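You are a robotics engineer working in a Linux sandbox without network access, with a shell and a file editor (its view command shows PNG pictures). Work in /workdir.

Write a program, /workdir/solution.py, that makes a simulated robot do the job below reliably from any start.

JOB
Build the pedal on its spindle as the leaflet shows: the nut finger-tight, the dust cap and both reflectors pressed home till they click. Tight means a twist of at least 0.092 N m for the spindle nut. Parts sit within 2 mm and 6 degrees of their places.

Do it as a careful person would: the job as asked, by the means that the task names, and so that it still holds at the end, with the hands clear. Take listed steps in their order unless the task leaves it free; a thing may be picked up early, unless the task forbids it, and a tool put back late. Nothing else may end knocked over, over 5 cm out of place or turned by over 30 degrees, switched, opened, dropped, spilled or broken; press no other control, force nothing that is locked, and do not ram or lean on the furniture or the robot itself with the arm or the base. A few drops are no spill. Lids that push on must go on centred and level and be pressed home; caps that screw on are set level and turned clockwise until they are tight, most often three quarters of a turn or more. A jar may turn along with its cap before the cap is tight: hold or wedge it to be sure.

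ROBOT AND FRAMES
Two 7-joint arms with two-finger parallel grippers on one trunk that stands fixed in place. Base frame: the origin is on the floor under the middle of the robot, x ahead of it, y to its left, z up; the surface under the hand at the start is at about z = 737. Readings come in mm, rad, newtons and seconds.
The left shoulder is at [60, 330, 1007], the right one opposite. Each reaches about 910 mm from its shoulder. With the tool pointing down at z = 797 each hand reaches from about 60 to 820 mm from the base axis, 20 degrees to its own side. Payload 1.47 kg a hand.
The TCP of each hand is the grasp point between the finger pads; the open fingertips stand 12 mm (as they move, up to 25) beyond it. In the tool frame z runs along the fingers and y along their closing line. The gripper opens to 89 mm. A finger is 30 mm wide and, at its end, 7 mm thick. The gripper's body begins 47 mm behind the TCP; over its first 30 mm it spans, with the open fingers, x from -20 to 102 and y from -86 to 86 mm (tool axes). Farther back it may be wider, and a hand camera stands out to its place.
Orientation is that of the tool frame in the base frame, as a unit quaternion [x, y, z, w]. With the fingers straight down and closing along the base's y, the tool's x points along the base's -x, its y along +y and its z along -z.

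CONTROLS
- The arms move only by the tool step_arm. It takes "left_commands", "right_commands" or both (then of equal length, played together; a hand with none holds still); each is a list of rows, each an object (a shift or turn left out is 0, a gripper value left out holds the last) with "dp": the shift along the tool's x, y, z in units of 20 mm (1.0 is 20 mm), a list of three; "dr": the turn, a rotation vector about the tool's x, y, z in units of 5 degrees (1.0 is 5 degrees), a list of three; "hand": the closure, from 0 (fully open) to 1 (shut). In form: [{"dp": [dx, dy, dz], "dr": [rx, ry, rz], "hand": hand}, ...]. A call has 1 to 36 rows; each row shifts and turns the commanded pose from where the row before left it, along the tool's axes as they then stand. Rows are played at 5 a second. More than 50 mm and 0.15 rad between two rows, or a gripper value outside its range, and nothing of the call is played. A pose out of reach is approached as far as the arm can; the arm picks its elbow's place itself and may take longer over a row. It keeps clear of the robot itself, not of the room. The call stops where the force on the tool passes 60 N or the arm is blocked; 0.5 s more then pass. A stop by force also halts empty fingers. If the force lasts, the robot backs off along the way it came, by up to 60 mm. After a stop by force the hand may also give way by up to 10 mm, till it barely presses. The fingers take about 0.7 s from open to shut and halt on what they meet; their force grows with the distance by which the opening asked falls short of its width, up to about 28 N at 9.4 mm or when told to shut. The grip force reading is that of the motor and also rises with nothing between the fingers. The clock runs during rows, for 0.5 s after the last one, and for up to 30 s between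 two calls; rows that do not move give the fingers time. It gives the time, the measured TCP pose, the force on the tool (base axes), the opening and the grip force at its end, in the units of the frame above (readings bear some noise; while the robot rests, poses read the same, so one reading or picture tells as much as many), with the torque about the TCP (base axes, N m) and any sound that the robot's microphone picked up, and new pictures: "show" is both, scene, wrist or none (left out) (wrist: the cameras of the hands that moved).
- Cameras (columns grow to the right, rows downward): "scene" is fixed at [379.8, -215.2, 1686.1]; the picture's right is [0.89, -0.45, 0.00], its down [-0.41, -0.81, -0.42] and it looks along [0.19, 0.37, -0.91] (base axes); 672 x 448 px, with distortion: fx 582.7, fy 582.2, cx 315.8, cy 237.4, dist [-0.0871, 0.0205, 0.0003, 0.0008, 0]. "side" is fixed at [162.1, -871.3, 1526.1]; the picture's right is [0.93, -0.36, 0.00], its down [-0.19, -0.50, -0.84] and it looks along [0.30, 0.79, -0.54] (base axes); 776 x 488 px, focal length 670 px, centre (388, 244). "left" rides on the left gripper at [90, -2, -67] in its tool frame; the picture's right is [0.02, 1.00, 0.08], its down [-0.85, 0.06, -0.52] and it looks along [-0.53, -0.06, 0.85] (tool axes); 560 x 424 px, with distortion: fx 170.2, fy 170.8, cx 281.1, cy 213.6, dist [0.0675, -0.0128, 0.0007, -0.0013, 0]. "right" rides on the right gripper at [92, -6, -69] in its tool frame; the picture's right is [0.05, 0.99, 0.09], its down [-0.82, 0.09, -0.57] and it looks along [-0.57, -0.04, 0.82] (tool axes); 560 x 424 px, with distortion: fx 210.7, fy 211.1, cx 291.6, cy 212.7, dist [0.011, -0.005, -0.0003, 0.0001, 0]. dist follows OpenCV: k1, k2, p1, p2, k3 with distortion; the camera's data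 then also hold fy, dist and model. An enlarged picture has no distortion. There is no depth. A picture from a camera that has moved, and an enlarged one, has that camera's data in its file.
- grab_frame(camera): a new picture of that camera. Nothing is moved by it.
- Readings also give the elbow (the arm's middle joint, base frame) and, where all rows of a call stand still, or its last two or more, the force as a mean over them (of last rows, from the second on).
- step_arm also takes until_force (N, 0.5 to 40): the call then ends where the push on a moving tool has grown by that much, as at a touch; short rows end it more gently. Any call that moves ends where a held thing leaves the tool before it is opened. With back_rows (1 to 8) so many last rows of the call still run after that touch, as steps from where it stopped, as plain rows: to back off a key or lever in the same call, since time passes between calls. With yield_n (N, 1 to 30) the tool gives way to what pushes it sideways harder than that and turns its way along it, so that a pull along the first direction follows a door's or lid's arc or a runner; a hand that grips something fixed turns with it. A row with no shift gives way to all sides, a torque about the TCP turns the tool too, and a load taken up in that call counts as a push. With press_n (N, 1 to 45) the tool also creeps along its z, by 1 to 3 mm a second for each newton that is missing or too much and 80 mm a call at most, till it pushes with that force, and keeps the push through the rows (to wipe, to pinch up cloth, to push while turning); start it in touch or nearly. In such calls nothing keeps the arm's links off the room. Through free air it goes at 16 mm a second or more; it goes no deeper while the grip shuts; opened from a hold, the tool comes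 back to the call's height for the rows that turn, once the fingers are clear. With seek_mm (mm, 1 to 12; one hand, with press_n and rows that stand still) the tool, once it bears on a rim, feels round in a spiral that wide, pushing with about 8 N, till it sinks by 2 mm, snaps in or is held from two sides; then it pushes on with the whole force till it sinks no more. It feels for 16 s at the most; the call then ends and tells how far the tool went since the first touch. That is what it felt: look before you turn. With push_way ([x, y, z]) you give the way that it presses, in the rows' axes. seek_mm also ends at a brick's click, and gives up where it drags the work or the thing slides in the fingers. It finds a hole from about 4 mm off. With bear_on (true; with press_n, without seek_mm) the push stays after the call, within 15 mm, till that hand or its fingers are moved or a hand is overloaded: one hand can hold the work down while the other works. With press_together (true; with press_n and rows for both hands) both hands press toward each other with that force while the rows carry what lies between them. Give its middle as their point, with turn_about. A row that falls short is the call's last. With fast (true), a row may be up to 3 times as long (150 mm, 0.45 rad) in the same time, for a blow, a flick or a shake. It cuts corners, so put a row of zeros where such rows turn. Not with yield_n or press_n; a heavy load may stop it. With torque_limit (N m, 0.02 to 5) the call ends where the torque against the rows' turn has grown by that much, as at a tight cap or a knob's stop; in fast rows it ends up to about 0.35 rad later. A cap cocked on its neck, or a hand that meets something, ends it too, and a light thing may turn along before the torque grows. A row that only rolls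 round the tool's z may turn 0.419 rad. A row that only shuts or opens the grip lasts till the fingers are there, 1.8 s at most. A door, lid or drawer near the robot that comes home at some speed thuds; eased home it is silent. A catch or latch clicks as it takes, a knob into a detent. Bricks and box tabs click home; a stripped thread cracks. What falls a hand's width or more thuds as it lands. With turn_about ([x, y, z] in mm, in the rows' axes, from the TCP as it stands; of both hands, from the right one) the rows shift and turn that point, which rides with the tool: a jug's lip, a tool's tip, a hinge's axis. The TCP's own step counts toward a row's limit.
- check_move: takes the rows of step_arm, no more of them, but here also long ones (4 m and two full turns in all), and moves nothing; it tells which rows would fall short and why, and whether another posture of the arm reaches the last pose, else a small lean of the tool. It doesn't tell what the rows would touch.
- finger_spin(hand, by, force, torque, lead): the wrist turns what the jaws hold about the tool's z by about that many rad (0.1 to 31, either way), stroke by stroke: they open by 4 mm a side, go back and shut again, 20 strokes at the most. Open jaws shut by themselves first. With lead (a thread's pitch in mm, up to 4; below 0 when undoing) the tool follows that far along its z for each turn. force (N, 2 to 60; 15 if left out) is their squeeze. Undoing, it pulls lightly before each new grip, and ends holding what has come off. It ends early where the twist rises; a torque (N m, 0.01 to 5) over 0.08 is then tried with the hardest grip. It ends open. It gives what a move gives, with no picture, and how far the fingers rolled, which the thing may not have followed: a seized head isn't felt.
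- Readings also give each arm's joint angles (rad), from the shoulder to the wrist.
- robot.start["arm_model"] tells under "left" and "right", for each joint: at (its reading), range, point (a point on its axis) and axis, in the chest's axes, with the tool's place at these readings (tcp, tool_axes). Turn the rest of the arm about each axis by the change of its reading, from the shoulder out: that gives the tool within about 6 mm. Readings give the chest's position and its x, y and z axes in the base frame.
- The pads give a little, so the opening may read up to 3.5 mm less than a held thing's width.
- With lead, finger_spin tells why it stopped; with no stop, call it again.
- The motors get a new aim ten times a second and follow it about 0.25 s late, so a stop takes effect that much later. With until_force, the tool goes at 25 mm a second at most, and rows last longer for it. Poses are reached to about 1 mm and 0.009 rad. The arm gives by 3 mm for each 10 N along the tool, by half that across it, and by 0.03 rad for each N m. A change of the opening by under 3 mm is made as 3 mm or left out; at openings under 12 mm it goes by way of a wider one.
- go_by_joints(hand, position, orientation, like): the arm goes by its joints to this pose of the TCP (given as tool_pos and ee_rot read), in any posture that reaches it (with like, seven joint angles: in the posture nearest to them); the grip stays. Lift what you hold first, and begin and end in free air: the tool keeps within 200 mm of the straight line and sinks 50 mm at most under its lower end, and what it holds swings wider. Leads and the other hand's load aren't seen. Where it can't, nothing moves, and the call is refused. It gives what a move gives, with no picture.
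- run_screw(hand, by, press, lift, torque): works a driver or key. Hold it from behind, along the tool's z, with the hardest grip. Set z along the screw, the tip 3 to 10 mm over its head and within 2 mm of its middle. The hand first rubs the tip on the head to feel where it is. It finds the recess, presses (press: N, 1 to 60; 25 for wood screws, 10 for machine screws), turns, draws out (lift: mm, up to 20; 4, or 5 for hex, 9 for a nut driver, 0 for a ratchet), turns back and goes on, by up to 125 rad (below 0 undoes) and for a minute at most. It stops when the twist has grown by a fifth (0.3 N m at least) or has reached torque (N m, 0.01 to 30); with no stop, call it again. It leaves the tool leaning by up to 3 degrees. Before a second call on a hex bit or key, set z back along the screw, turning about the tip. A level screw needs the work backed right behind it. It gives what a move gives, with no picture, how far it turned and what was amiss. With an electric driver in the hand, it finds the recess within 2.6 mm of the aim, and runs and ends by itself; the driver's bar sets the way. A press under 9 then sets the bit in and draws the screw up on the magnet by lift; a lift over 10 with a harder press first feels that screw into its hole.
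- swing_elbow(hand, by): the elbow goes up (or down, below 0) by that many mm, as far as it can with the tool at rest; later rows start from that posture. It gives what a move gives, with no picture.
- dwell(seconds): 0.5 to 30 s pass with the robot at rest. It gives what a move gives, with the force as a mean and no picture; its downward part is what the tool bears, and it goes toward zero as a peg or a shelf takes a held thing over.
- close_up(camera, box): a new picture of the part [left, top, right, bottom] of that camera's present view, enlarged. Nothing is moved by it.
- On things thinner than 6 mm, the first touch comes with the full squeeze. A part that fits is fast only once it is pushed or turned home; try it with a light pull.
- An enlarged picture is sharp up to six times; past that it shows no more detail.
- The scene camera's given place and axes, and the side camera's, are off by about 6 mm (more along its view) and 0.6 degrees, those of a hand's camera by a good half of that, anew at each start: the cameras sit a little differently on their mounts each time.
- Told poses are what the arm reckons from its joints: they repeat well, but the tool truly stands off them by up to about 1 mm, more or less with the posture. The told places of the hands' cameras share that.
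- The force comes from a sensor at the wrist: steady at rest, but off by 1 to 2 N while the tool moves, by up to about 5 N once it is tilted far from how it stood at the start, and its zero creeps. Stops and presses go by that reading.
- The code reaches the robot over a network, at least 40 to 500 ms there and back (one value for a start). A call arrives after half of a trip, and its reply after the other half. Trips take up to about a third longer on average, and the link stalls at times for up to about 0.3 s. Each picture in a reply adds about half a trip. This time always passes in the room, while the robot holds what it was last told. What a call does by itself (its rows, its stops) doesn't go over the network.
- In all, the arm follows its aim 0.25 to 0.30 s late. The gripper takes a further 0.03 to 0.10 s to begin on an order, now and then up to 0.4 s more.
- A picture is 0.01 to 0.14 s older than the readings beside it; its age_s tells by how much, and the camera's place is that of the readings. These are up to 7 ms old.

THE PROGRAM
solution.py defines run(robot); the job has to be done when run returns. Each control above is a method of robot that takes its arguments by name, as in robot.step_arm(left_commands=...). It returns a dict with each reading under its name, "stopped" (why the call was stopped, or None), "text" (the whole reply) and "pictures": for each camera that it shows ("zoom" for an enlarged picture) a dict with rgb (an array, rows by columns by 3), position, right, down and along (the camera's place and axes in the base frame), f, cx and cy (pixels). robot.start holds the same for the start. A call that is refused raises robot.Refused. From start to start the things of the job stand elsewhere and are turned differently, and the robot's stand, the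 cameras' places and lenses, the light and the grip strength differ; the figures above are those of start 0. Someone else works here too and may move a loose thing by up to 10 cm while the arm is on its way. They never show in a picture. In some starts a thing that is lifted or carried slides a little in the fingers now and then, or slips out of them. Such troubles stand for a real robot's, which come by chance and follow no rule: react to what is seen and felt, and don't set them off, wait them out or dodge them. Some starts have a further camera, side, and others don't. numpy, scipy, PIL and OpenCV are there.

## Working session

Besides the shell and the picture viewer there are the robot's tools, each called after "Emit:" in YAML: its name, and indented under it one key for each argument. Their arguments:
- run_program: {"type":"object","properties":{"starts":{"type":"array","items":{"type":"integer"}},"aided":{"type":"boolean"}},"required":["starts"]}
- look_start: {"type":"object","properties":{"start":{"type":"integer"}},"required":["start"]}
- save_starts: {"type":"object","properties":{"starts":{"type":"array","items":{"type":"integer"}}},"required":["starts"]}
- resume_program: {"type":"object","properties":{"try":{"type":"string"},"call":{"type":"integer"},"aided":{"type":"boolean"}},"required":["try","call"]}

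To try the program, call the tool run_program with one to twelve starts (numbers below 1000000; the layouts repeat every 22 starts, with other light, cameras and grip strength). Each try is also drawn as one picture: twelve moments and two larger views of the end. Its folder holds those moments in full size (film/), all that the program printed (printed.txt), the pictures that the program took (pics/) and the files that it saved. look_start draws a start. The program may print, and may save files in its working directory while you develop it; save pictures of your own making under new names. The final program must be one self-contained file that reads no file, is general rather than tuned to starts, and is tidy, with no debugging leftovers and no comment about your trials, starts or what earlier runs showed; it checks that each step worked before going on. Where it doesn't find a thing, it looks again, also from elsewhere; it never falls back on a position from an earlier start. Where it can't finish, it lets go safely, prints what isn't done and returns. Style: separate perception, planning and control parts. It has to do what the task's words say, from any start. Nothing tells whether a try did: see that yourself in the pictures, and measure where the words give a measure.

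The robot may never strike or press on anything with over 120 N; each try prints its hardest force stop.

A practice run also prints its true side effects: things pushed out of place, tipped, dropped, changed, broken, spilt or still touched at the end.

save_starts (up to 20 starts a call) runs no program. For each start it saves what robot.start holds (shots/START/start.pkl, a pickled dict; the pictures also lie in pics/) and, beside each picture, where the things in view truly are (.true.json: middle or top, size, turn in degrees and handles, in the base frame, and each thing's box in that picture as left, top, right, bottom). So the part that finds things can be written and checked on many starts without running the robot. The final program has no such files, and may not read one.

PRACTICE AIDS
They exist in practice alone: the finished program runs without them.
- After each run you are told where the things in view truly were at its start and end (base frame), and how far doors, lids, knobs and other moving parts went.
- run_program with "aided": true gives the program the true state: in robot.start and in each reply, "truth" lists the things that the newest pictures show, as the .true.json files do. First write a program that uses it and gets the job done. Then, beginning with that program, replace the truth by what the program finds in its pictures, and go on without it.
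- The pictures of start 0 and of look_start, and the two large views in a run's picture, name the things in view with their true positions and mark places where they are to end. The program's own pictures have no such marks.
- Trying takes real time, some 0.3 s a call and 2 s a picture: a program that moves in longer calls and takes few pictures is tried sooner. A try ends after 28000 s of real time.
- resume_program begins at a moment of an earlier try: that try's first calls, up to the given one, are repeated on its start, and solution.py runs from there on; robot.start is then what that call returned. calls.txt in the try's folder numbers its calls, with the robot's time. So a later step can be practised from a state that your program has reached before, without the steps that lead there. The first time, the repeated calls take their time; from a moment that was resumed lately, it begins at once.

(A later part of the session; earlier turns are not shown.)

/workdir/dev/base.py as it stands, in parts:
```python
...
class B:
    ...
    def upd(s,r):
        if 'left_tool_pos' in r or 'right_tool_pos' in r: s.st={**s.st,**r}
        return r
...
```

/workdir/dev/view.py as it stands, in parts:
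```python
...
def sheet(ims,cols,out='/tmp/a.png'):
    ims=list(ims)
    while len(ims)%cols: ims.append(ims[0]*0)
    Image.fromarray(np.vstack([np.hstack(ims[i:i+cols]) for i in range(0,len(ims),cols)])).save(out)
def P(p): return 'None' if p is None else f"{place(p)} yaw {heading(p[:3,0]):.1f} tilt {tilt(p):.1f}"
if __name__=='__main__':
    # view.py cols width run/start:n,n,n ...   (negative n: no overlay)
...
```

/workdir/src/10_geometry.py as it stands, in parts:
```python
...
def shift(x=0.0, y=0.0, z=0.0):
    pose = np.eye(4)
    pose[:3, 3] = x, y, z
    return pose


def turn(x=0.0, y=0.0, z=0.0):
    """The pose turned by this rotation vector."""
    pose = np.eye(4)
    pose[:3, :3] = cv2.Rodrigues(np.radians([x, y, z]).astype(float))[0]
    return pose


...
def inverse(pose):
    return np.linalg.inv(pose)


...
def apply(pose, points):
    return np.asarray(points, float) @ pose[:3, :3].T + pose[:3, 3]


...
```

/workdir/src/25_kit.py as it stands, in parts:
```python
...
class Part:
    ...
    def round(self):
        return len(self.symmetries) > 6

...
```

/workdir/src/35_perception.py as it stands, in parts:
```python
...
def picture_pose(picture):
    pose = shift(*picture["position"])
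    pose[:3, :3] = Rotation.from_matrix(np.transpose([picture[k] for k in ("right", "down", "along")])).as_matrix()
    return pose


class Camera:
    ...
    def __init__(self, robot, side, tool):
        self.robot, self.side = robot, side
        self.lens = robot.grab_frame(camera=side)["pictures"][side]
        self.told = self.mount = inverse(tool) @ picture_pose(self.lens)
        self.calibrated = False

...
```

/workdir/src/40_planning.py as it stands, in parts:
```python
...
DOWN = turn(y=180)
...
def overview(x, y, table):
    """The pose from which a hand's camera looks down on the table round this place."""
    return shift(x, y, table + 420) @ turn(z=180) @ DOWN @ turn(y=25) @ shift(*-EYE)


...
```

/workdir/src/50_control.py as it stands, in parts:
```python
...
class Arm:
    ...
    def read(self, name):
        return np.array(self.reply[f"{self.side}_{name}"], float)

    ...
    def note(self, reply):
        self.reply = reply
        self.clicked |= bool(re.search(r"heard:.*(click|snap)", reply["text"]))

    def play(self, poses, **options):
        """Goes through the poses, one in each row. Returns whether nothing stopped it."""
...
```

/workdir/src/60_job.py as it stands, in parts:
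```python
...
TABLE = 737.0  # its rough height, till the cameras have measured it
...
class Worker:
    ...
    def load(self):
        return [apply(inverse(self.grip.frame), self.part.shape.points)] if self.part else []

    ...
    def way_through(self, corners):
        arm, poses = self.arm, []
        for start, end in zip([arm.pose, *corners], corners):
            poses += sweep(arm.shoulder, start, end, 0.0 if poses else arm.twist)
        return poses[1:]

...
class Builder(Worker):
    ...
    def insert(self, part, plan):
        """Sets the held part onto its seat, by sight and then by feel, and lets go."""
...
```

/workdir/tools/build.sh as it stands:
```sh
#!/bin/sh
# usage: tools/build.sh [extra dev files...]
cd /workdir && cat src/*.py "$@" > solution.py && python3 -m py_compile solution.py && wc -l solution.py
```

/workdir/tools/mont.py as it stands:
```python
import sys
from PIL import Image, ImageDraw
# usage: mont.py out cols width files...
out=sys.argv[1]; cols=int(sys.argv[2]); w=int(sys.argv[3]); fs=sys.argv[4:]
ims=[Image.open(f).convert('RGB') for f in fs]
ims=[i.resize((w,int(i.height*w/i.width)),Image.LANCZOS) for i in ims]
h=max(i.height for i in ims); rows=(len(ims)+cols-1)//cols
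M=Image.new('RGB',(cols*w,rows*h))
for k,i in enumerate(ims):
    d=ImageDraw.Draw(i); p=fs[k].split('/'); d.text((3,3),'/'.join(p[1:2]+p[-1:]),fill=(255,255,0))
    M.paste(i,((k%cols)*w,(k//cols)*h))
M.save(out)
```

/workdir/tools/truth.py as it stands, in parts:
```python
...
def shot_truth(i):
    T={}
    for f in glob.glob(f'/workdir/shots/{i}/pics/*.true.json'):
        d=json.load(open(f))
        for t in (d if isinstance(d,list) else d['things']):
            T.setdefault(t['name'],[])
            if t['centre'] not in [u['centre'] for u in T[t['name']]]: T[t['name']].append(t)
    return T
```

Emit:
run_program:
  starts: [52,45]
  aided: true

```text
start 52: the program crashed; ended at 416 s after 288 calls; force stops 0; side effects: pressed on wallx+ with the arm or base; picture: runs/023_start52/film.png
truly, at the start (base frame, mm): pedal seal middle [576.0, -236.0, 756.0], turned -101.0 degrees; red sealed bearing middle [555.0, 50.0, 757.0], turned -77.0 degrees; pedal body middle [746.0, -18.0, 787.0], turned 32.0 degrees; green sealed bearing middle [624.0, 55.0, 758.0], turned -79.0 degrees; spindle nut middle [487.0, -139.0, 739.0], turned 74.0 degrees; dust cap middle [524.0, -29.0, 757.0], turned -19.0 degrees; pedal reflector middle [751.0, -160.0, 772.0], turned 110.0 degrees; pedal reflector middle [722.0, -211.0, 772.0], turned 110.0 degrees; spindle block middle [620.0, -90.0, 812.0], turned -86.0 degrees; pedal board middle [649.0, -87.0, 747.0], turned -86.0 degrees
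truly, at the end (base frame, mm): pedal seal middle [620.0, -90.0, 788.0], turned -91.0 degrees; red sealed bearing middle [555.0, 50.0, 757.0], turned -77.0 degrees; pedal body middle [746.0, -18.0, 787.0], turned 32.0 degrees; green sealed bearing middle [624.0, 55.0, 758.0], turned -79.0 degrees; spindle nut middle [487.0, -139.0, 739.0], turned 74.0 degrees; dust cap middle [525.0, -29.0, 757.0], turned -19.0 degrees; pedal reflector middle [751.0, -160.0, 772.0], turned 110.0 degrees; pedal reflector middle [723.0, -211.0, 772.0], turned 110.0 degrees; spindle block middle [620.0, -90.0, 812.0], turned -86.0 degrees; pedal board middle [650.0, -87.0, 747.0], turned -86.0 degrees; pedal leaflet middle [912.0, -59.0, 864.0], turned -89.0 degrees
seal: the left hand did not get where it was sent
seal: the left hand did not get where it was sent
seal: the left hand did not get where it was sent
seal: the left hand did not get where it was sent
seal: the left hand did not get where it was sent
seal: the left hand did not get where it was sent
seal: the left hand did not get where it was sent
seal: the left hand did not get where it was sent
seal: fitted
red bearing: the left hand did not get where it was sent
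red bearing: the left hand did not get where it was sent
red bearing: the left hand did not get where it was sent
red bearing: the left hand did not get where it was sent
red bearing: the left hand did not get where it was sent
red bearing: the left hand did not get where it was sent
red bearing: the left hand did not get where it was sent
red bearing: the left hand did not get where it was sent
red bearing: the left hand did not get where it was sent
red bearing: the left hand did not get where it was sent
Not done: red bearing, body, green bearing, nut, dust cap, first reflector, second reflector
real 308 cpu 36 views 36
Traceback (most recent call last):
  File "solution.py", line 1929, in run
    try: _run(_Spy(robot))
         ~~~~^^^^^^^^^^^^^
  File "solution.py", line 1845, in run
    Builder(robot).build()
    ~~~~~~~~~~~~~~~~~~~~^^
  File "solution.py", line 1841, in build
    self.travel(parking(self.arm.shoulder))
    ~~~~~~~~~~~^^^^^^^^^^^^^^^^^^^^^^^^^^^^
  File "solution.py", line 1546, in travel
    raise Setback(f"the {arm.side} hand did not get where it was sent")
<run_path>.Setback: the left hand did not get where it was sent

start 45: the program ran to its end; ended at 71 s after 33 calls; force stops 0; side effects: none; picture: runs/023_start45/film.png
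truly, at the start (base frame, mm): pedal seal middle [574.0, -111.0, 765.0], turned 91.0 degrees; red sealed bearing middle [621.0, 176.0, 766.0], turned 74.0 degrees; pedal body middle [524.0, 180.0, 784.0], turned 14.0 degrees; green sealed bearing middle [689.0, 165.0, 767.0], turned -83.0 degrees; spindle nut middle [784.0, -33.0, 760.0], turned -89.0 degrees; dust cap middle [508.0, -80.0, 754.0], turned -70.0 degrees; pedal reflector middle [736.0, -107.0, 781.0], turned 90.0 degrees; pedal reflector middle [741.0, -152.0, 781.0], turned 83.0 degrees; spindle block middle [651.0, 25.0, 822.0], turned -99.0 degrees; pedal board middle [681.0, 20.0, 756.0], turned -99.0 degrees
truly, at the end (base frame, mm): pedal seal middle [574.0, -111.0, 765.0], turned 91.0 degrees; red sealed bearing middle [621.0, 176.0, 766.0], turned 74.0 degrees; pedal body middle [524.0, 180.0, 784.0], turned 14.0 degrees; green sealed bearing middle [689.0, 165.0, 767.0], turned -83.0 degrees; spindle nut middle [784.0, -33.0, 760.0], turned -89.0 degrees; dust cap middle [508.0, -80.0, 754.0], turned -70.0 degrees; pedal reflector middle [736.0, -107.0, 781.0], turned 90.0 degrees; pedal reflector middle [741.0, -152.0, 781.0], turned 83.0 degrees
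seal: no hand can get at it
seal: no hand can get at it
seal: no hand can get at it
seal: no hand can get at it
seal: no hand can get at it
seal: no hand can get at it
seal: no hand can get at it
seal: no hand can get at it
seal: no hand can get at it
seal: no hand can get at it
Not done: seal, red bearing, body, green bearing, nut, dust cap, first reflector, second reflector
real 65 cpu 36 views 17
```

```bash
cd /workdir && grep -v recognise runs/023_start52/log.txt | cut -c1-330 | head -50; echo; head -20 runs/023_start45/log.txt | cut -c1-200
```

```text
[3/0/6] not reached [ 0.5 -0.5 -1. ] [-0.04 -0.23 -0.19]
[8/1/18] calib 0.52 [ 1.54 -1.11 -1.31] [-0.17  0.04 -0.13]
[10/1/21] sight_block [626. -88. 749.] v2:0.77
[12/2/24] sight_block [619.76 -85.15 757.03] v3:0.78
[12/2/24] size_block [620.14 -88.72 746.58] yaw 4.4 tilt 0.0 0.9866 [([620.0, -90.0, 812.0], -86.0, 0)]
[14/2/28] not reached [ 0.05  0.92 -1.04] [-0.02 -0.04  0.11]
[15/2/29] track [620.1  -88.98 746.58] yaw 4.3 tilt 0.0 v4:0.81
[15/2/29] leaflet v5 [821.39 -54.54 734.74] yaw 1.3 tilt 0.0
[31/12/29] transfer seal left cost 7.7 w 24 pick [ 571. -229.  777.] face 130 lean 37 roll -0 end [613. -83. 811.] face 139 lean 37 roll 0 h 0.0 foot [-8.23  0.   25.3 ]
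[33/12/46] not reached [-0.   -1.67  0.55] [-0.11  0.17 -0.3 ]
[35/12/49] loose seal True [ 575.52 -236.48  755.51] [ 575.73 -236.47  753.5 ] yaw -4.9 tilt 6.0 table 732.6 v18:0.94 v19:0.95 =0.90 t6.0 [([576.0, -236.0, 756.0], -101.0, 0)]
[36/13/49] transfer seal right cost 6.2 w 24 pick [ 587. -241.  773.] face 160 lean -17 roll -2 end [630. -99. 802.] face 139 lean -23 roll 0 h 0.0 foot [-6.23 -0.   22.27]
[38/13/55]    reply left ['the left forearm leant on something, up to 39 N', 'stopped in row 19 (left hand): the arm was blocked (forearm on something outside); the commanded pose is now the measured one'] [444. 119. 954.] face 163 lean 15 roll 10 w 31.6 F [ 0.3 -0.4  0. ]
[38/13/55] not reached [  84.3 -340.7  -82.7] [-14.67  11.18  34.94]
[39/13/57]    reply left ['the left forearm leant on something, up to 51 N', 'stopped in row 3 (left hand): the arm was blocked (forearm on something outside); the commanded pose is now the measured one'] [439. 135. 957.] face 165 lean 14 roll 10 w 31.6 F [-0.1  0.1 -0.2]
[39/13/57] not reached [  79.3 -325.4  -79.6] [-13.98  10.69  33.8 ]
[40/13/59]    reply left ['the left forearm leant on something, up to 33 N', 'stopped in row 3 (left hand): the arm was blocked (forearm on something outside); the commanded pose is now the measured one'] [434. 151. 962.] face 167 lean 13 roll 10 w 31.6 F [ 0.1 -0.1 -0.3]
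[40/13/59] not reached [  74.4 -309.1  -75. ] [-13.24   9.97  32.07]
[41/14/61]    reply left ['the left forearm leant on something, up to 76 N', 'hardest press of base, trunk or arm so far: 74 N', 'stopped in row 3 (left hand): the arm was blocked (forearm on something outside); the commanded pose is now the measured one'] [425. 176. 965.] face 169 lean 11 roll 9 w 31.6 F [ 0.1  0.  -0.3]
[41/14/61] not reached [  65.1 -284.5  -71.5] [-11.52   8.47  29.9 ]
[41/14/61] SETBACK the left hand did not get where it was sent
[42/14/61] transfer seal right cost 6.2 w 24 pick [ 587. -241.  773.] face 160 lean -17 roll -2 end [630. -99. 802.] face 139 lean -23 roll 0 h 0.0 foot [-6.23 -0.   22.27]
[42/14/63]    reply left ['the left forearm leant on something, up to 28 N', 'hardest press of base, trunk or arm so far: 74 N', 'stopped in row 3 (left hand): the arm was blocked (forearm on something outside); the commanded pose is now the measured one'] [420. 199. 970.] face 171 lean 10 roll 8 w 31.6 F [-0.2  0.7 -0.2]
[42/14/63] not reached [  59.9 -260.8  -66.8] [-10.52   7.57  27.73]
[43/14/65]    reply left ['the left forearm leant on something, up to 76 N', 'hardest press of base, trunk or arm so far: 75 N', 'stopped in row 2 (left hand): the arm was blocked (forearm on something outside); the commanded pose is now the measured one'] [415. 206. 969.] face 172 lean 9 roll 7 w 31.6 F [ 0.1  0.2 -0.2]
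[43/14/65] not reached [  55.4 -253.5  -67.6] [-9.46  6.92 27.05]
[44/14/66]    reply left ['the left forearm leant on something, up to 21 N', 'hardest press of base, trunk or arm so far: 75 N', 'stopped in row 3 (left hand): the arm was blocked; the commanded pose is now the measured one'] [412. 226. 974.] face 174 lean 8 roll 7 w 31.6 F [-0.2  0.3 -0.1]
[44/14/66] not reached [  51.8 -234.3  -62.9] [-8.89  6.42 25.34]
[44/15/68]    reply left ['the left forearm leant on something, up to 72 N', 'hardest press of base, trunk or arm so far: 75 N', 'stopped in row 3 (left hand): the arm was blocked (forearm on something outside); the commanded pose is now the measured one'] [408. 238. 974.] face 175 lean 7 roll 6 w 31.6 F [ 0.1  0.2 -0.1]
[44/15/68] not reached [  48.5 -221.7  -62.7] [-7.35  5.75 24.2 ]
[44/15/68] SETBACK the left hand did not get where it was sent
[45/15/68] transfer seal right cost 6.2 w 24 pick [ 587. -241.  773.] face 160 lean -17 roll -2 end [630. -99. 802.] face 139 lean -23 roll 0 h 0.0 foot [-6.23 -0.   22.27]
[46/15/71]    reply left ['the left forearm leant on something, up to 25 N', 'hardest press of base, trunk or arm so far: 75 N', 'stopped in row 4 (left hand): the arm was blocked (forearm on something outside); the commanded pose is now the measured one'] [395. 300. 991.] face -178 lean 5 roll 5 w 31.6 F [-0.1 -0.1 -0.1]
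[46/15/71] not reached [  34.6 -160.3  -46. ] [-5.62  4.03 17.34]
[47/15/72]    reply left ['the left forearm leant on something, up to 33 N', 'hardest press of base, trunk or arm so far: 75 N', 'stopped in row 3 (left hand): the arm was blocked (forearm on something outside); the commanded pose is now the measured one'] [392. 316. 995.] face -176 lean 4 roll 4 w 31.6 F [ 0.1  0.  -0.2]
[47/15/72] not reached [  32.  -144.3  -41.4] [-4.85  3.7  15.51]
[48/16/75]    reply left ['the left forearm leant on something, up to 92 N', 'hardest press of base, trunk or arm so far: 91 N', 'stopped in row 2 (left hand): the arm was blocked (forearm on something outside); the commanded pose is now the measured one'] [388. 323. 993.] face -175 lean 4 roll 3 w 31.6 F [-0.1  0.2 -0.1]
[48/16/75] not reached [  27.6 -137.4  -43.9] [-3.17  3.41 15.29]
[48/16/76]    reply left ['the left forearm leant on something, up to 37 N', 'hardest press of base, trunk or arm so far: 91 N', 'stopped in row 3 (left hand): the arm was blocked (forearm on something outside); the commanded pose is now the measured one'] [384. 338. 996.] face -174 lean 3 roll 2 w 31.6 F [-0.2  0.1  0. ]
[48/16/76] not reached [  24.5 -121.9  -40.9] [-2.75  3.02 13.91]
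[48/16/76] SETBACK the left hand did not get where it was sent
[49/16/76] transfer seal right cost 6.2 w 24 pick [ 587. -241.  773.] face 160 lean -17 roll -2 end [630. -99. 802.] face 139 lean -23 roll 0 h 0.0 foot [-6.23 -0.   22.27]
[50/16/79]    reply left ['the left forearm leant on something, up to 32 N', 'hardest press of base, trunk or arm so far: 91 N', 'stopped in row 3 (left hand): the arm was blocked (forearm on something outside); the commanded pose is now the measured one'] [ 381.  353. 1000.] face -172 lean 3 roll 2 w 31.6 F [ 0.2  0.2 -0.5]
[50/16/79] not reached [  21.1 -107.   -36.3] [-2.46  2.72 12.42]
[51/17/81]    reply left ['the left forearm leant on something, up to 34 N', 'hardest press of base, trunk or arm so far: 91 N', 'stopped in row 3 (left hand): the arm was blocked (forearm on something outside); the commanded pose is now the measured one'] [ 377.  372. 1006.] face -170 lean 2 roll 1 w 31.6 F [ 0.1  0.3 -0.5]
[51/17/81] not reached [ 16.9 -87.6 -30.3] [-1.57  2.29 10.36]
[52/17/83]    reply left ['the left forearm leant on something, up to 20 N', 'hardest press of base, trunk or arm so far: 91 N', 'stopped in row 3 (left hand): the arm was blocked (forearm on something outside); the commanded pose is now the measured one'] [ 373.  396. 1014.] face -168 lean 2 roll 1 w 31.6 F [-0.1  0.4 -0.3]
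[52/17/83] not reached [ 13.2 -64.2 -22.3] [-1.35  1.74  7.6 ]
[52/17/84]    reply left ['the left forearm leant on something, up to 26 N', 'hardest press of base, trunk or arm so far: 91 N', 'stopped in row 3 (left hand): the arm was blocked (forearm on something outside); the commanded pose is now the measured one'] [ 368.  418. 1022.] face -165 lean 1 roll 1 w 31.6 F [-0.2  0.1 -0.2]
[52/17/84] not reached [  8.3 -41.7 -14.3] [-1.03  1.22  5.05]

[8/1/17] calib 0.49 [-0.99  0.58 -3.38] [-0.04 -0.06  0.07]
[10/1/20] sight_block [662.  20. 749.] v2:0.81
[11/1/24] not reached [-1.05  0.2   0.56] [-0.1  -0.04  0.45]
[12/2/25] sight_block [654.35  24.52 747.31] v3:0.79
[12/2/25] size_block [652.53  25.47 757.55] yaw 81.2 tilt 0.0 0.9812 [([651.0, 25.0, 822.0], -99.0, 0)]
[14/2/28] not reached [-0.65  0.03 -1.84] [-0.34 -0.18 -0.07]
[15/2/30] track [652.33  25.72 757.55] yaw -8.9 tilt 0.0 v4:0.84
[16/2/30] leaflet v5 [845.12  15.91 745.78] yaw -8.9 tilt 0.0
[18/3/30] recognise seal [512.   196.67 760.78] -> [507.49 200.37 748.54] yaw -4.9 tilt 0.0 v10:0.53 v10:0.53 v10:0.58 v10:0.59 [([574.0, -111.0, 765.0], 91.0, 0)]
[19/4/30] recognise red bearing [628.   178.27 760.78] -> [621.54 177.61 763.04] yaw 5.0 tilt 0.0 v11:0.96 v11:0.98 [([621.0, 176.0, 766.0], 74.0, 0)]
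[24/8/30] recognise body [550.4  194.27 760.78] -> [525.76 179.83 748.28] yaw 13.8 tilt 0.0 v12:0.79 v12:0.79 v12:0.65 [([524.0, 180.0, 784.0], 14.0, 0)]
[26/8/30] recognise green bearing [692.4  167.87 760.78] -> [689.22 165.87 765.81] yaw -0.1 tilt 0.0 v13:0.93 v13:0.93 [([689.0, 165.0, 767.0], -83.0, 0)]
[27/9/30] recognise nut [786.   -32.53 760.78] -> [782.4  -29.55 761.88] yaw 30.2 tilt 0.0 v14:0.66 v14:0.66 [([784.0, -33.0, 760.0], -89.0, 0)]
[28/10/30] recognise dust cap [516.8  -66.13 760.78] -> [511.08 -78.11 745.86] yaw -0.7 tilt 0.0 v15:0.88 v15:0.89 v15:0.77 [([508.0, -80.0, 754.0], -70.0, 0)]
[30/11/30] recognise first reflector [ 746.8  -117.33  760.78] -> [ 736.27 -103.25  758.93] yaw 91.7 tilt 0.0 v16:0.91 v16:0.91 [([736.0, -107.0, 781.0], 90.0, 0), ([741.0, -152.0, 781.0], 83.0, 0)]
[32/12/30] recognise second reflector [ 747.6  -158.13  760.78] -> [ 743.76 -150.8   754.86] yaw 85.6 tilt 0.0 v17:0.91 v17:0.91 [([736.0, -107.0, 781.0], 90.0, 0), ([741.0, -152.0, 781.0], 83.0, 0)]
[34/14/30] transfer seal None
[34/14/30] SETBACK no hand can get at it
[36/16/30] transfer seal None
[36/16/30] SETBACK no hand can get at it
```

View /workdir/runs/023_start52/film.png

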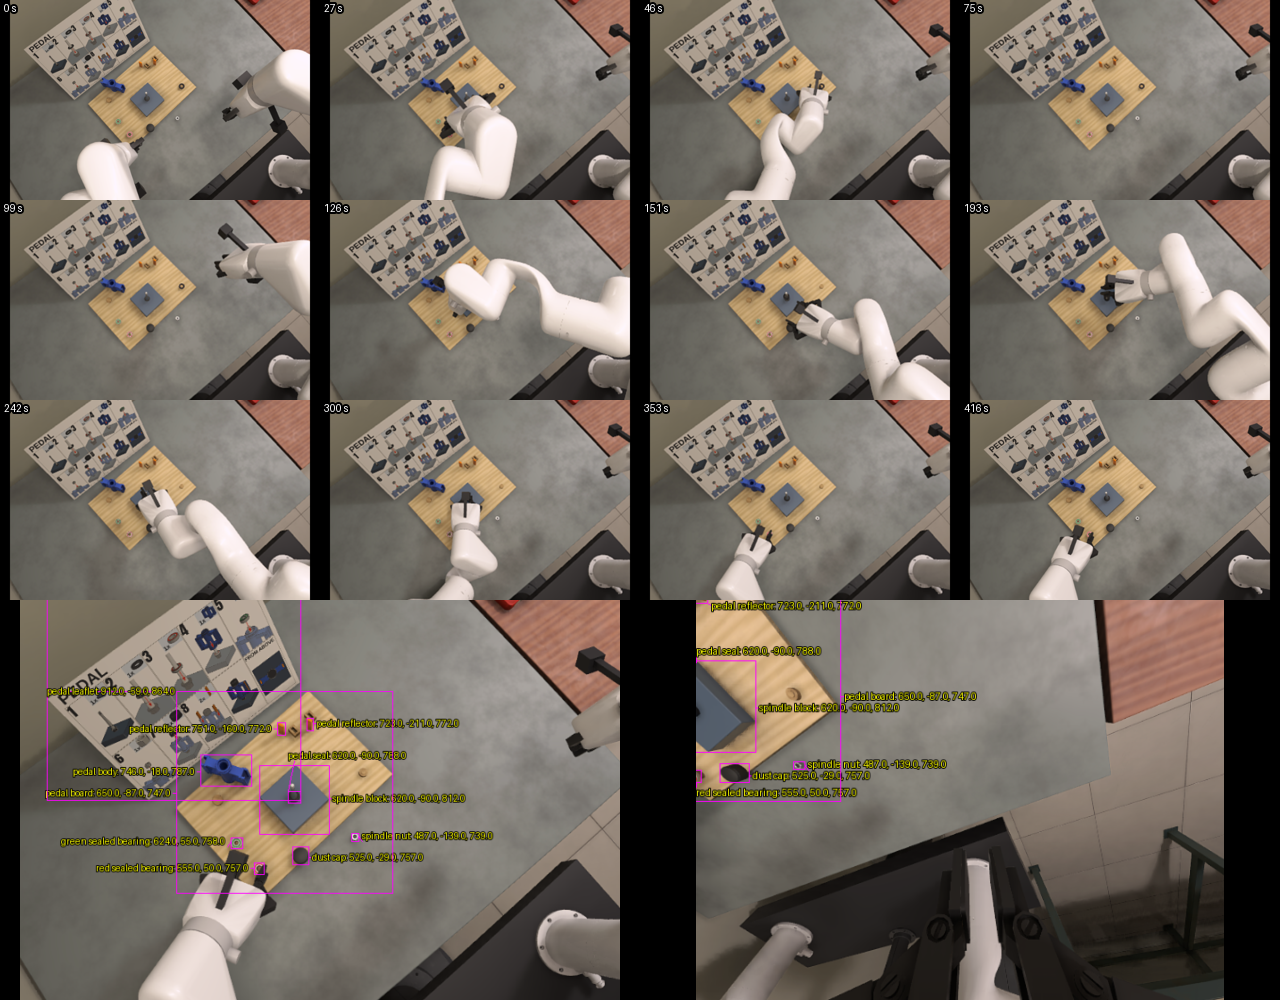

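```bash
cd /workdir && head -5 runs/023_start52/calls.txt | cut -c1-200; grep -v -E "recognise|not reached" runs/023_start52/log.txt | sed -E "s/'hardest press[^']*', //; s/; the commanded pose is now the measured one//" | awk '!/leant/ || (++n%8==0)' | cut -c1-300 | sed -n 24,70p; python3 tools/mont.py /tmp/a.png 5 320 $(for i in $(seq 0 19); do echo shots/$i/pics/000_scene.png; done)
```

```text
1 0.1 s grab_frame
2 0.3 s grab_frame
3 6.4 s step_arm
4 7.5 s step_arm
5 13.8 s step_arm
[59/19/98]    reply right ['hardest press of base, trunk or arm so far: 91 N'] [ 506. -301. 1059.] face 180 lean 25 roll -0 w 88.7 F [-0.2  0.  -0.2]
[60/19/99]    reply right ['hardest press of base, trunk or arm so far: 91 N'] [ 506. -301. 1059.] face 180 lean 25 roll -0 w 23.5 F [-0.1 -0.1 -0.1]
[61/19/101]    reply right ['hardest press of base, trunk or arm so far: 91 N'] [ 506. -301. 1059.] face 180 lean 25 roll -0 w 88.7 F [-0.1 -0.2 -0.3]
[61/19/101] calib 0.56 [0.65 1.96 4.46] [ 0.18 -0.07  0.37]
[62/19/104]    reply right ['hardest press of base, trunk or arm so far: 91 N'] [ 506. -301. 1059.] face 180 lean 25 roll -0 w 31.9 F [-0.1 -0.2 -0.1]
[63/19/106]    reply right ['hardest press of base, trunk or arm so far: 91 N'] [ 545. -268.  802.] face 160 lean -17 roll -2 w 31.9 F [ 0.   0.2 -0.6]
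[64/19/108]    reply right ['hardest press of base, trunk or arm so far: 91 N'] [ 572. -192.  803.] face 160 lean -17 roll -2 w 31.9 F [-0.2 -0.1 -0.4]
[65/19/108] loose seal True [ 576.27 -236.35  756.42] [ 576.27 -236.35  754.4 ] yaw -5.3 tilt 0.0 table 734.7 v20:0.86 v21:0.82 =0.80 t1.2 [([576.0, -236.0, 756.0], -101.0, 0)]
[66/20/108] transfer seal right cost 7.5 w 24 pick [ 583. -235.  774.] face -170 lean -0 roll -0 end [627. -87. 865.] face -161 lean -0 roll 0 h 59.69156396314217 foot [-7.    0.   19.42]
[67/20/111]    reply right ['hardest press of base, trunk or arm so far: 91 N'] [ 572. -193.  803.] face 160 lean -17 roll -2 w 31.9 F [-0.4 -0.1 -0.5]
[67/20/113]    reply right ['hardest press of base, trunk or arm so far: 91 N'] [ 583. -235.  805.] face -170 lean 0 roll 0 w 31.9 F [-0.1 -0.2 -0.4]
[68/20/114]    reply right ['hardest press of base, trunk or arm so far: 91 N'] [ 583. -236.  804.] face -171 lean -0 roll -0 w 31.9 F [-0.2 -0.1 -0.3]
[69/20/116]    reply right ['hardest press of base, trunk or arm so far: 91 N'] [ 584. -236.  773.] face -171 lean -0 roll -0 w 31.9 F [ 0.2  0.  -0.1]
[70/20/118]    reply right ['hardest press of base, trunk or arm so far: 91 N'] [ 583. -236.  773.] face -171 lean -0 roll -0 w 23.5 F [-0.1  0.  -0.2]
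[73/20/120] work_free  True -3.1:0['hardest press of base, trunk or arm so far: 91 N'] -6.8:0['hardest press of base, trunk or arm so far: 91 N'] -10.1:0['hardest press of base, trunk or arm so far: 91 N'] w 23.5
[73/20/120] transfer seal right cost 6.9 w 24 end [627. -87. 865.] face -161 lean -0 roll 0 h 59.69156396314217 foot [-7.    0.   19.42]
[76/20/123]    reply right ['hardest press of base, trunk or arm so far: 91 N'] [ 613. -135.  927.] face -161 lean -0 roll -0 w 23.5 F [-0.2 -0.3 -0.3]
[77/20/124]    reply right ['hardest press of base, trunk or arm so far: 91 N'] [ 612. -134.  927.] face -161 lean -0 roll -0 w 23.5 F [-0.1 -0.3 -0.2]
[79/21/126]    reply right ['hardest press of base, trunk or arm so far: 91 N'] [584. -60. 928.] face -161 lean 0 roll 0 w 23.5 F [ 0.  -0.3 -0.2]
[80/21/126] fixture True [619.96 -89.72 746.5 ] yaw 4.4 tilt 0.0  v22:0.81 v23:0.79 =0.79 t0.1
[80/21/126] held d(tool) [-1.79 -0.04  0.12] rot [-0.13 -1.07 -0.  ] v24:0.81
[82/21/129]    reply right ['hardest press of base, trunk or arm so far: 91 N'] [628. -87. 905.] face -161 lean 1 roll -0 w 23.5 F [ 0.  -0.2 -0.1]
[82/21/129] held d(tool) [-0.15  0.03  0.14] rot [-0.15 -0.06 -0.  ] v25:0.79
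[83/21/130]    reply right ['hardest press of base, trunk or arm so far: 91 N'] [628. -87. 900.] face -161 lean 1 roll 0 w 23.5 F [-0.3  0.  -0.5]
[90/21/136] press [9.  4.  1.8] 10.3 1.7:0['hardest press of base, trunk or arm so far: 91 N'] 3.4:0['hardest press of base, trunk or arm so far: 91 N'] 5.0:0['hardest press of base, trunk or arm so far: 91 N'] 6.7:0['hardest press of base, trunk or arm so far: 91 N'] 8.2:0['hardest press of base, t
[98/21/143] press [25.8  7.   4. ] 25.9 4.0:0['hardest press of base, trunk or arm so far: 91 N'] 7.8:0['hardest press of base, trunk or arm so far: 91 N'] 11.5:0['hardest press of base, trunk or arm so far: 91 N'] 15.6:0['hardest press of base, trunk or arm so far: 91 N'] 19.8:0['hardest press of b
[99/21/144]    reply right ['hardest press of base, trunk or arm so far: 91 N'] [627. -86. 864.] face -161 lean 1 roll -0 w 31.9 F [-0.1 -0.1 -0.1]
[100/21/146]    reply right ['hardest press of base, trunk or arm so far: 91 N'] [628. -86. 894.] face -161 lean 1 roll -0 w 31.9 F [ 0.  -0.3  0. ]
[100/21/146] touch seal right cost 5.5 w 0 end [611. -93. 819.] face -161 lean 52 roll 0 h None foot [-20.76   0.    27.62]
[101/21/148]    reply right ['hardest press of base, trunk or arm so far: 91 N'] [627. -87. 894.] face -161 lean 1 roll -0 w 69.9 F [ 0.1 -0.3 -0.3]
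[103/21/151]    reply right ['hardest press of base, trunk or arm so far: 91 N'] [541. -74. 849.] face -160 lean 52 roll -0 w 69.9 F [-0.2  0.   0.3]
[104/21/153]    reply right ['hardest press of base, trunk or arm so far: 91 N'] [ 568. -150.  849.] face -161 lean 52 roll 0 w 69.9 F [-0.1  0.1  0.1]
[105/22/153] fixture True [619.88 -89.67 746.48] yaw 4.5 tilt 0.0  v26:0.78 v27:0.76 =0.75 t0.1
[105/22/153] mounted seal True [ 0.67  0.79 34.5 ] yaw -0.1 tilt 7.1 v26:0.81 v27:0.80 =0.80 t7.1 [([620.0, -89.0, 822.0], -92.0, 7)]
[106/22/156]    reply right ['hardest press of base, trunk or arm so far: 91 N'] [ 568. -150.  849.] face -161 lean 52 roll 0 w 13.6 F [-0.3  0.1  0. ]
[108/22/159]    reply right ['hardest press of base, trunk or arm so far: 91 N'] [612. -94. 911.] face -161 lean 52 roll 0 w 13.6 F [-0.3 -0.4  0.1]
[109/22/162]    reply right ['hardest press of base, trunk or arm so far: 91 N'] [611. -94. 854.] face -161 lean 52 roll 0 w 13.6 F [-0.3 -0.3  0. ]
[135/22/177] press [44.9 38.   3.5] 25.9 2.9:2['hardest press of base, trunk or arm so far: 91 N'] 3.7:7(-2,-1)['hardest press of base, trunk or arm so far: 91 N'] 4.0:12(-4,-1)['hardest press of base, trunk or arm so far: 91 N'] 4.2:16(-2,-1)['hardest press of base, trunk or arm so far: 91 N'] 5.9:
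[138/22/180]    reply right ['hardest press of base, trunk or arm so far: 91 N'] [609. -95. 910.] face -161 lean 52 roll 0 w 13.6 F [-0.4 -0.2 -0.1]
[138/22/180] touch seal right cost 5.6 w 0 end [614. -97. 819.] face -131 lean 52 roll 0 h None foot [-20.76   0.    27.62]
[139/22/182]    reply right ['hardest press of base, trunk or arm so far: 91 N'] [609. -96. 910.] face -161 lean 52 roll 0 w 69.3 F [-0.4 -0.2  0.2]
[140/23/184]    reply right ['hardest press of base, trunk or arm so far: 91 N'] [ 544. -117.  847.] face -131 lean 53 roll 0 w 69.3 F [-0.1 -0.1  0.1]
[141/23/185]    reply right ['hardest press of base, trunk or arm so far: 91 N'] [ 545. -116.  849.] face -130 lean 53 roll 0 w 69.3 F [-0.2 -0.2  0.1]
[142/23/187]    reply right ['hardest press of base, trunk or arm so far: 91 N'] [ 605. -169.  848.] face -130 lean 53 roll 0 w 69.3 F [-0.2 -0.2 -0.1]
[142/23/188]    reply right ['hardest press of base, trunk or arm so far: 91 N'] [ 605. -168.  850.] face -131 lean 52 roll -0 w 69.3 F [-0.1 -0.3  0. ]
[143/23/188] fixture True [619.93 -89.71 746.53] yaw 4.4 tilt 0.0  v28:0.74 v29:0.71 =0.69 t0.1
[143/23/188] mounted seal True [-0.3   0.23 13.28] yaw 0.5 tilt 13.3 v28:0.73 v29:0.75 =0.73 t13.3 [([620.0, -89.0, 801.0], -91.0, 13)]
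```

View /tmp/a.png

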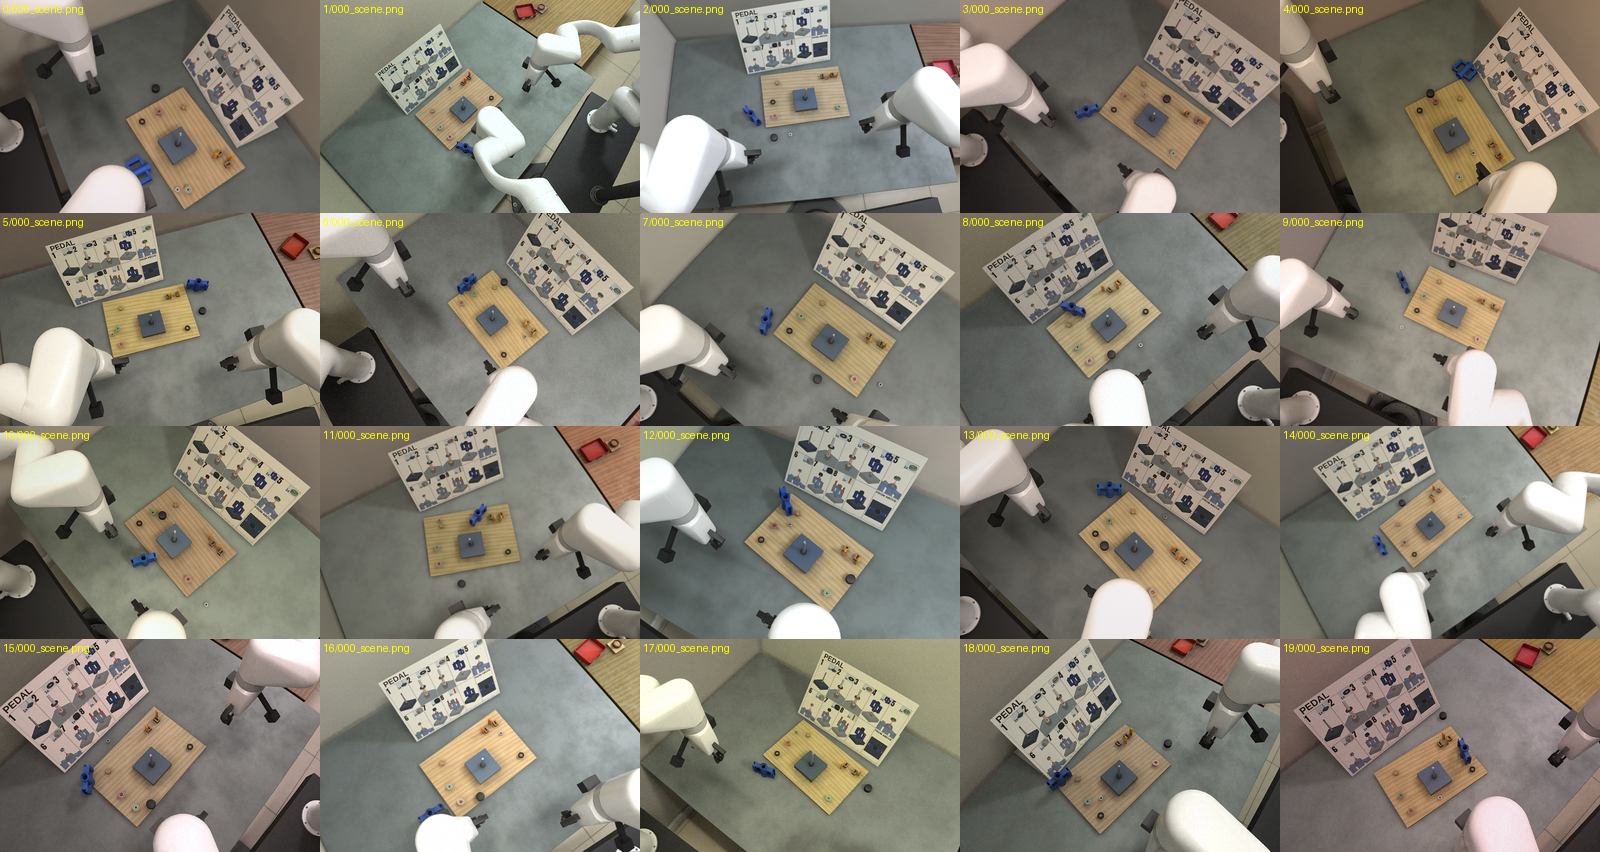

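```bash
cd /workdir && cat > /tmp/w.py <<'EOF'
exec(open('/workdir/dev/view.py').read().split("if __name__")[0])
sys.path.insert(0,'/workdir/tools'); from truth import shot_truth
ims=[]
for i in [1,2,4,7,8,14,17,30,52,74,36,39]:
    st=pickle.load(open(f'/workdir/shots/{i}/start.pkl','rb')) if os.path.exists(f'/workdir/shots/{i}') else None
    if st is None: continue
    p=st['pictures']['scene']; T=picture_pose(p)
    b=[t for k,v in shot_truth(i).items() if 'block' in k for t in v][0]
    ys,xs=np.meshgrid(np.arange(1000,-200,-3.),np.arange(1100,200,-3.))
    pts=np.dstack([xs,ys,np.full(xs.shape,b['centre'][2]-76)]).reshape(-1,3)
    loc=apply(inverse(T),pts); K=np.array([[p['f'],0,p['cx']],[0,p.get('fy',p['f']),p['cy']],[0,0,1]])
    uv=cv2.projectPoints(loc,np.zeros(3),np.zeros(3),K,np.array(p.get('dist',[0,0,0,0,0]),float))[0].reshape(*xs.shape,2).astype(np.float32)
    im=cv2.remap(p['rgb'],uv[...,0],uv[...,1],cv2.INTER_LINEAR)
    for y in range(0,1000,100): cv2.line(im,(int((1000-y)/3),285),(int((1000-y)/3),299),(255,255,0)); cv2.putText(im,str(y//100),(int((1000-y)/3)-4,282),0,.4,(255,255,0))
    cv2.putText(im,f"{i} block y {b['centre'][1]}",(4,14),0,.5,(255,255,0)); ims.append(im)
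    print(i,st['left_elbow'],st['left_tool_pos'],st['right_elbow'])
sheet(ims,3)
EOF
python3 /tmp/w.py
cat > dev/t_elbow.py <<'EOF'

def _b(self):
    self.arm=arm=self.arms['left']; R=arm.robot
    def go(name,pose):
        L=[]
        W=self.way_through([pose])
        for i in range(0,len(W),6):
            arm.play(W[i:i+6]); L.append(arm.read('elbow').astype(int).tolist())
        print(name,L,arm.read('joint angles').round(2))
    print(arm.read('elbow'))
    far=shift(540,-230,800)@turn(z=130)@DOWN@turn(y=37)
    for k in range(2):
        go('ov',overview(600,60,TABLE)); go('far',shift(z=100)@far); go('park',shift(290,370,1067)@turn(z=190)@DOWN)
        arm.note(R.swing_elbow(hand='left',by=200)); print('swing',arm.read('elbow'),arm.read('joint angles').round(2),[l for l in arm.reply['text'].split('\n') if not l.startswith(('left_','right_'))]); arm.pose=arm.measured
Builder.build=_b
EOF
tools/build.sh dev/log.py dev/t_elbow.py
```

```text
1 [47.2, 358.1, 1303.0] [429.7, 171.1, 1051.4] [67.1, -395.1, 1297.1]
2 [34.8, 481.0, 1262.9] [386.6, 253.9, 1091.1] [63.9, -397.9, 1297.0]
4 [29.1, 420.0, 1289.0] [359.1, 156.6, 1101.9] [193.1, -487.0, 1222.1]
7 [37.9, 378.0, 1300.0] [374.5, 115.2, 1068.4] [101.9, -503.9, 1245.1]
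8 [69.0, 321.1, 1303.9] [389.2, 41.3, 1092.7] [15.9, -481.0, 1260.0]
14 [66.0, 351.1, 1304.0] [438.8, 147.4, 1022.3] [119.1, -474.0, 1261.0]
1945 solution.pyTraceback (most recent call last):
  File "/tmp/w.py", line 8, in <module>
    b=[t for k,v in shot_truth(i).items() if 'block' in k for t in v][0]
      ~~~~~~~~~~~~~~~~~~~~~~~~~~~~~~~~~~~~~~~~~~~~~~~~~~~~~~~~~~~~~~~^^^
IndexError: list index out of range
```

View /tmp/a.png

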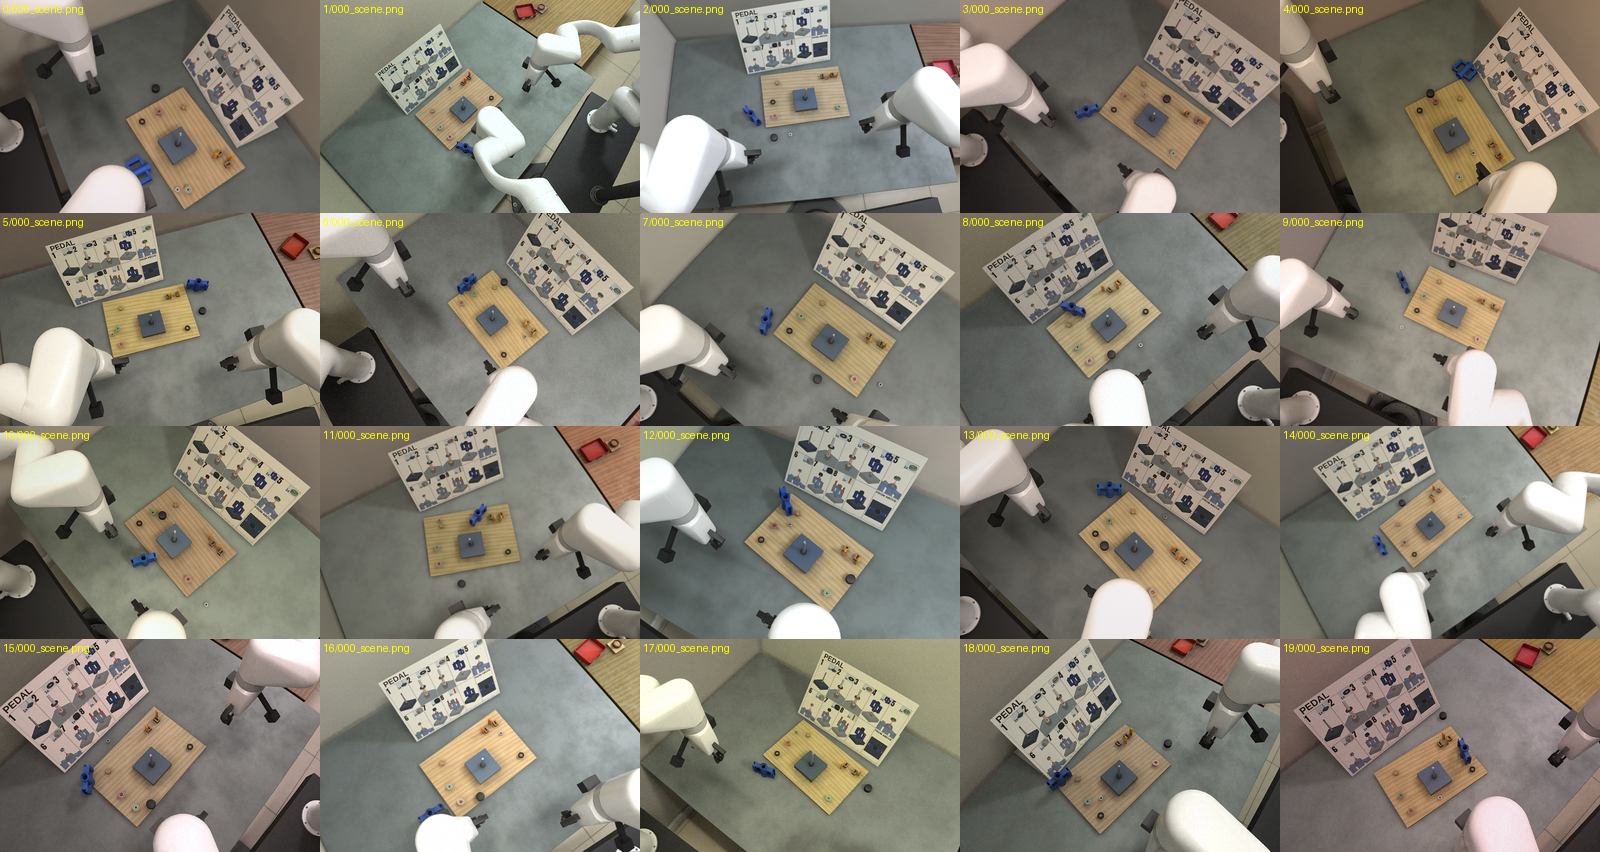

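Emit:
run_program:
  starts: [50]
  aided: true

```text
start 50: the program ran to its end; ended at 43 s after 24 calls; force stops 0; side effects: none; picture: runs/024_start50/film.png
truly, at the start (base frame, mm): pedal seal middle [556.0, 37.0, 770.0], turned -82.0 degrees; red sealed bearing middle [540.0, 311.0, 771.0], turned -85.0 degrees; pedal body middle [602.0, 356.0, 799.0], turned 7.0 degrees; green sealed bearing middle [605.0, 315.0, 772.0], turned 107.0 degrees; spindle nut middle [668.0, 47.0, 765.0], turned -36.0 degrees; dust cap middle [743.0, 286.0, 771.0], turned 77.0 degrees; pedal reflector middle [693.0, 83.0, 785.0], turned 94.0 degrees; pedal reflector middle [693.0, 33.0, 785.0], turned 107.0 degrees; spindle block middle [600.0, 177.0, 824.0], turned -87.0 degrees; pedal board middle [628.0, 179.0, 762.0], turned -87.0 degrees
truly, at the end (base frame, mm): pedal seal middle [556.0, 37.0, 770.0], turned -82.0 degrees; red sealed bearing middle [540.0, 311.0, 771.0], turned -85.0 degrees; pedal body middle [602.0, 356.0, 799.0], turned 7.0 degrees; green sealed bearing middle [605.0, 315.0, 772.0], turned 107.0 degrees; spindle nut middle [668.0, 47.0, 765.0], turned -36.0 degrees; dust cap middle [743.0, 286.0, 771.0], turned 77.0 degrees; pedal reflector middle [693.0, 83.0, 785.0], turned 94.0 degrees; pedal reflector middle [693.0, 33.0, 785.0], turned 107.0 degrees
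[  12.1  418.  1287.1]
ov [[26, 382, 1297], [40, 354, 1303], [64, 329, 1304], [90, 310, 1302], [99, 303, 1301]] [ 0.53 -0.02  0.06  1.93 -0.3   0.88  0.73]
far [[195, 291, 1270], [239, 308, 1244]] [-0.13  0.55  1.04  1.79 -0.9   0.69  0.81]
park [[134, 414, 1282], [65, 539, 1219], [-31, 570, 1158], [-43, 568, 1152]] [-2.09  1.21  2.56  2.38 -0.56  1.86  0.82]
swing [-125.9  393.  1230. ] [-2.88  0.89  2.89  2.43 -0.2   1.59  0.27] ['time_s: 23.8', 'left hand out of reach, approached as far as the arm can: row 1', 'chest position: [-0.1, -0.2, 1006.8]', 'chest axes: [[1.0, 0.0, 0.0], [0.0, 1.0, 0.0001], [0.0, -0.0001, 1.0]]']
ov [[-15, 447, 1268], [79, 353, 1303], [101, 306, 1301]] [-1.98  0.02  2.56  1.93 -0.31  0.88  0.74]
far [[231, 323, 1251], [247, 312, 1237]] [-0.16  0.59  1.09  1.78 -0.96  0.71  0.83]
park [[146, 424, 1275], [72, 545, 1213], [-24, 575, 1153], [-37, 575, 1144]] [-2.06  1.23  2.56  2.37 -0.57  1.88  0.85]
swing [-129.1  372.  1233.1] [-2.98  0.88  2.94  2.43 -0.15  1.59  0.21] ['time_s: 43.2', 'left hand out of reach, approached as far as the arm can: row 1', 'chest position: [-0.1, -0.2, 1006.8]', 'chest axes: [[1.0, 0.0, 0.0], [0.0, 1.0, 0.0001], [0.0, -0.0001, 1.0]]']
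real 17 cpu 0 views 0
```

```bash
cd /workdir && sed -i 's/\[1,2,4,7,8,14,17,30,52,74,36,39\]/[1,2,4,7,8,14,52,74,58]/' /tmp/w.py && python3 /tmp/w.py >/dev/null
```

```text
(no output)
```

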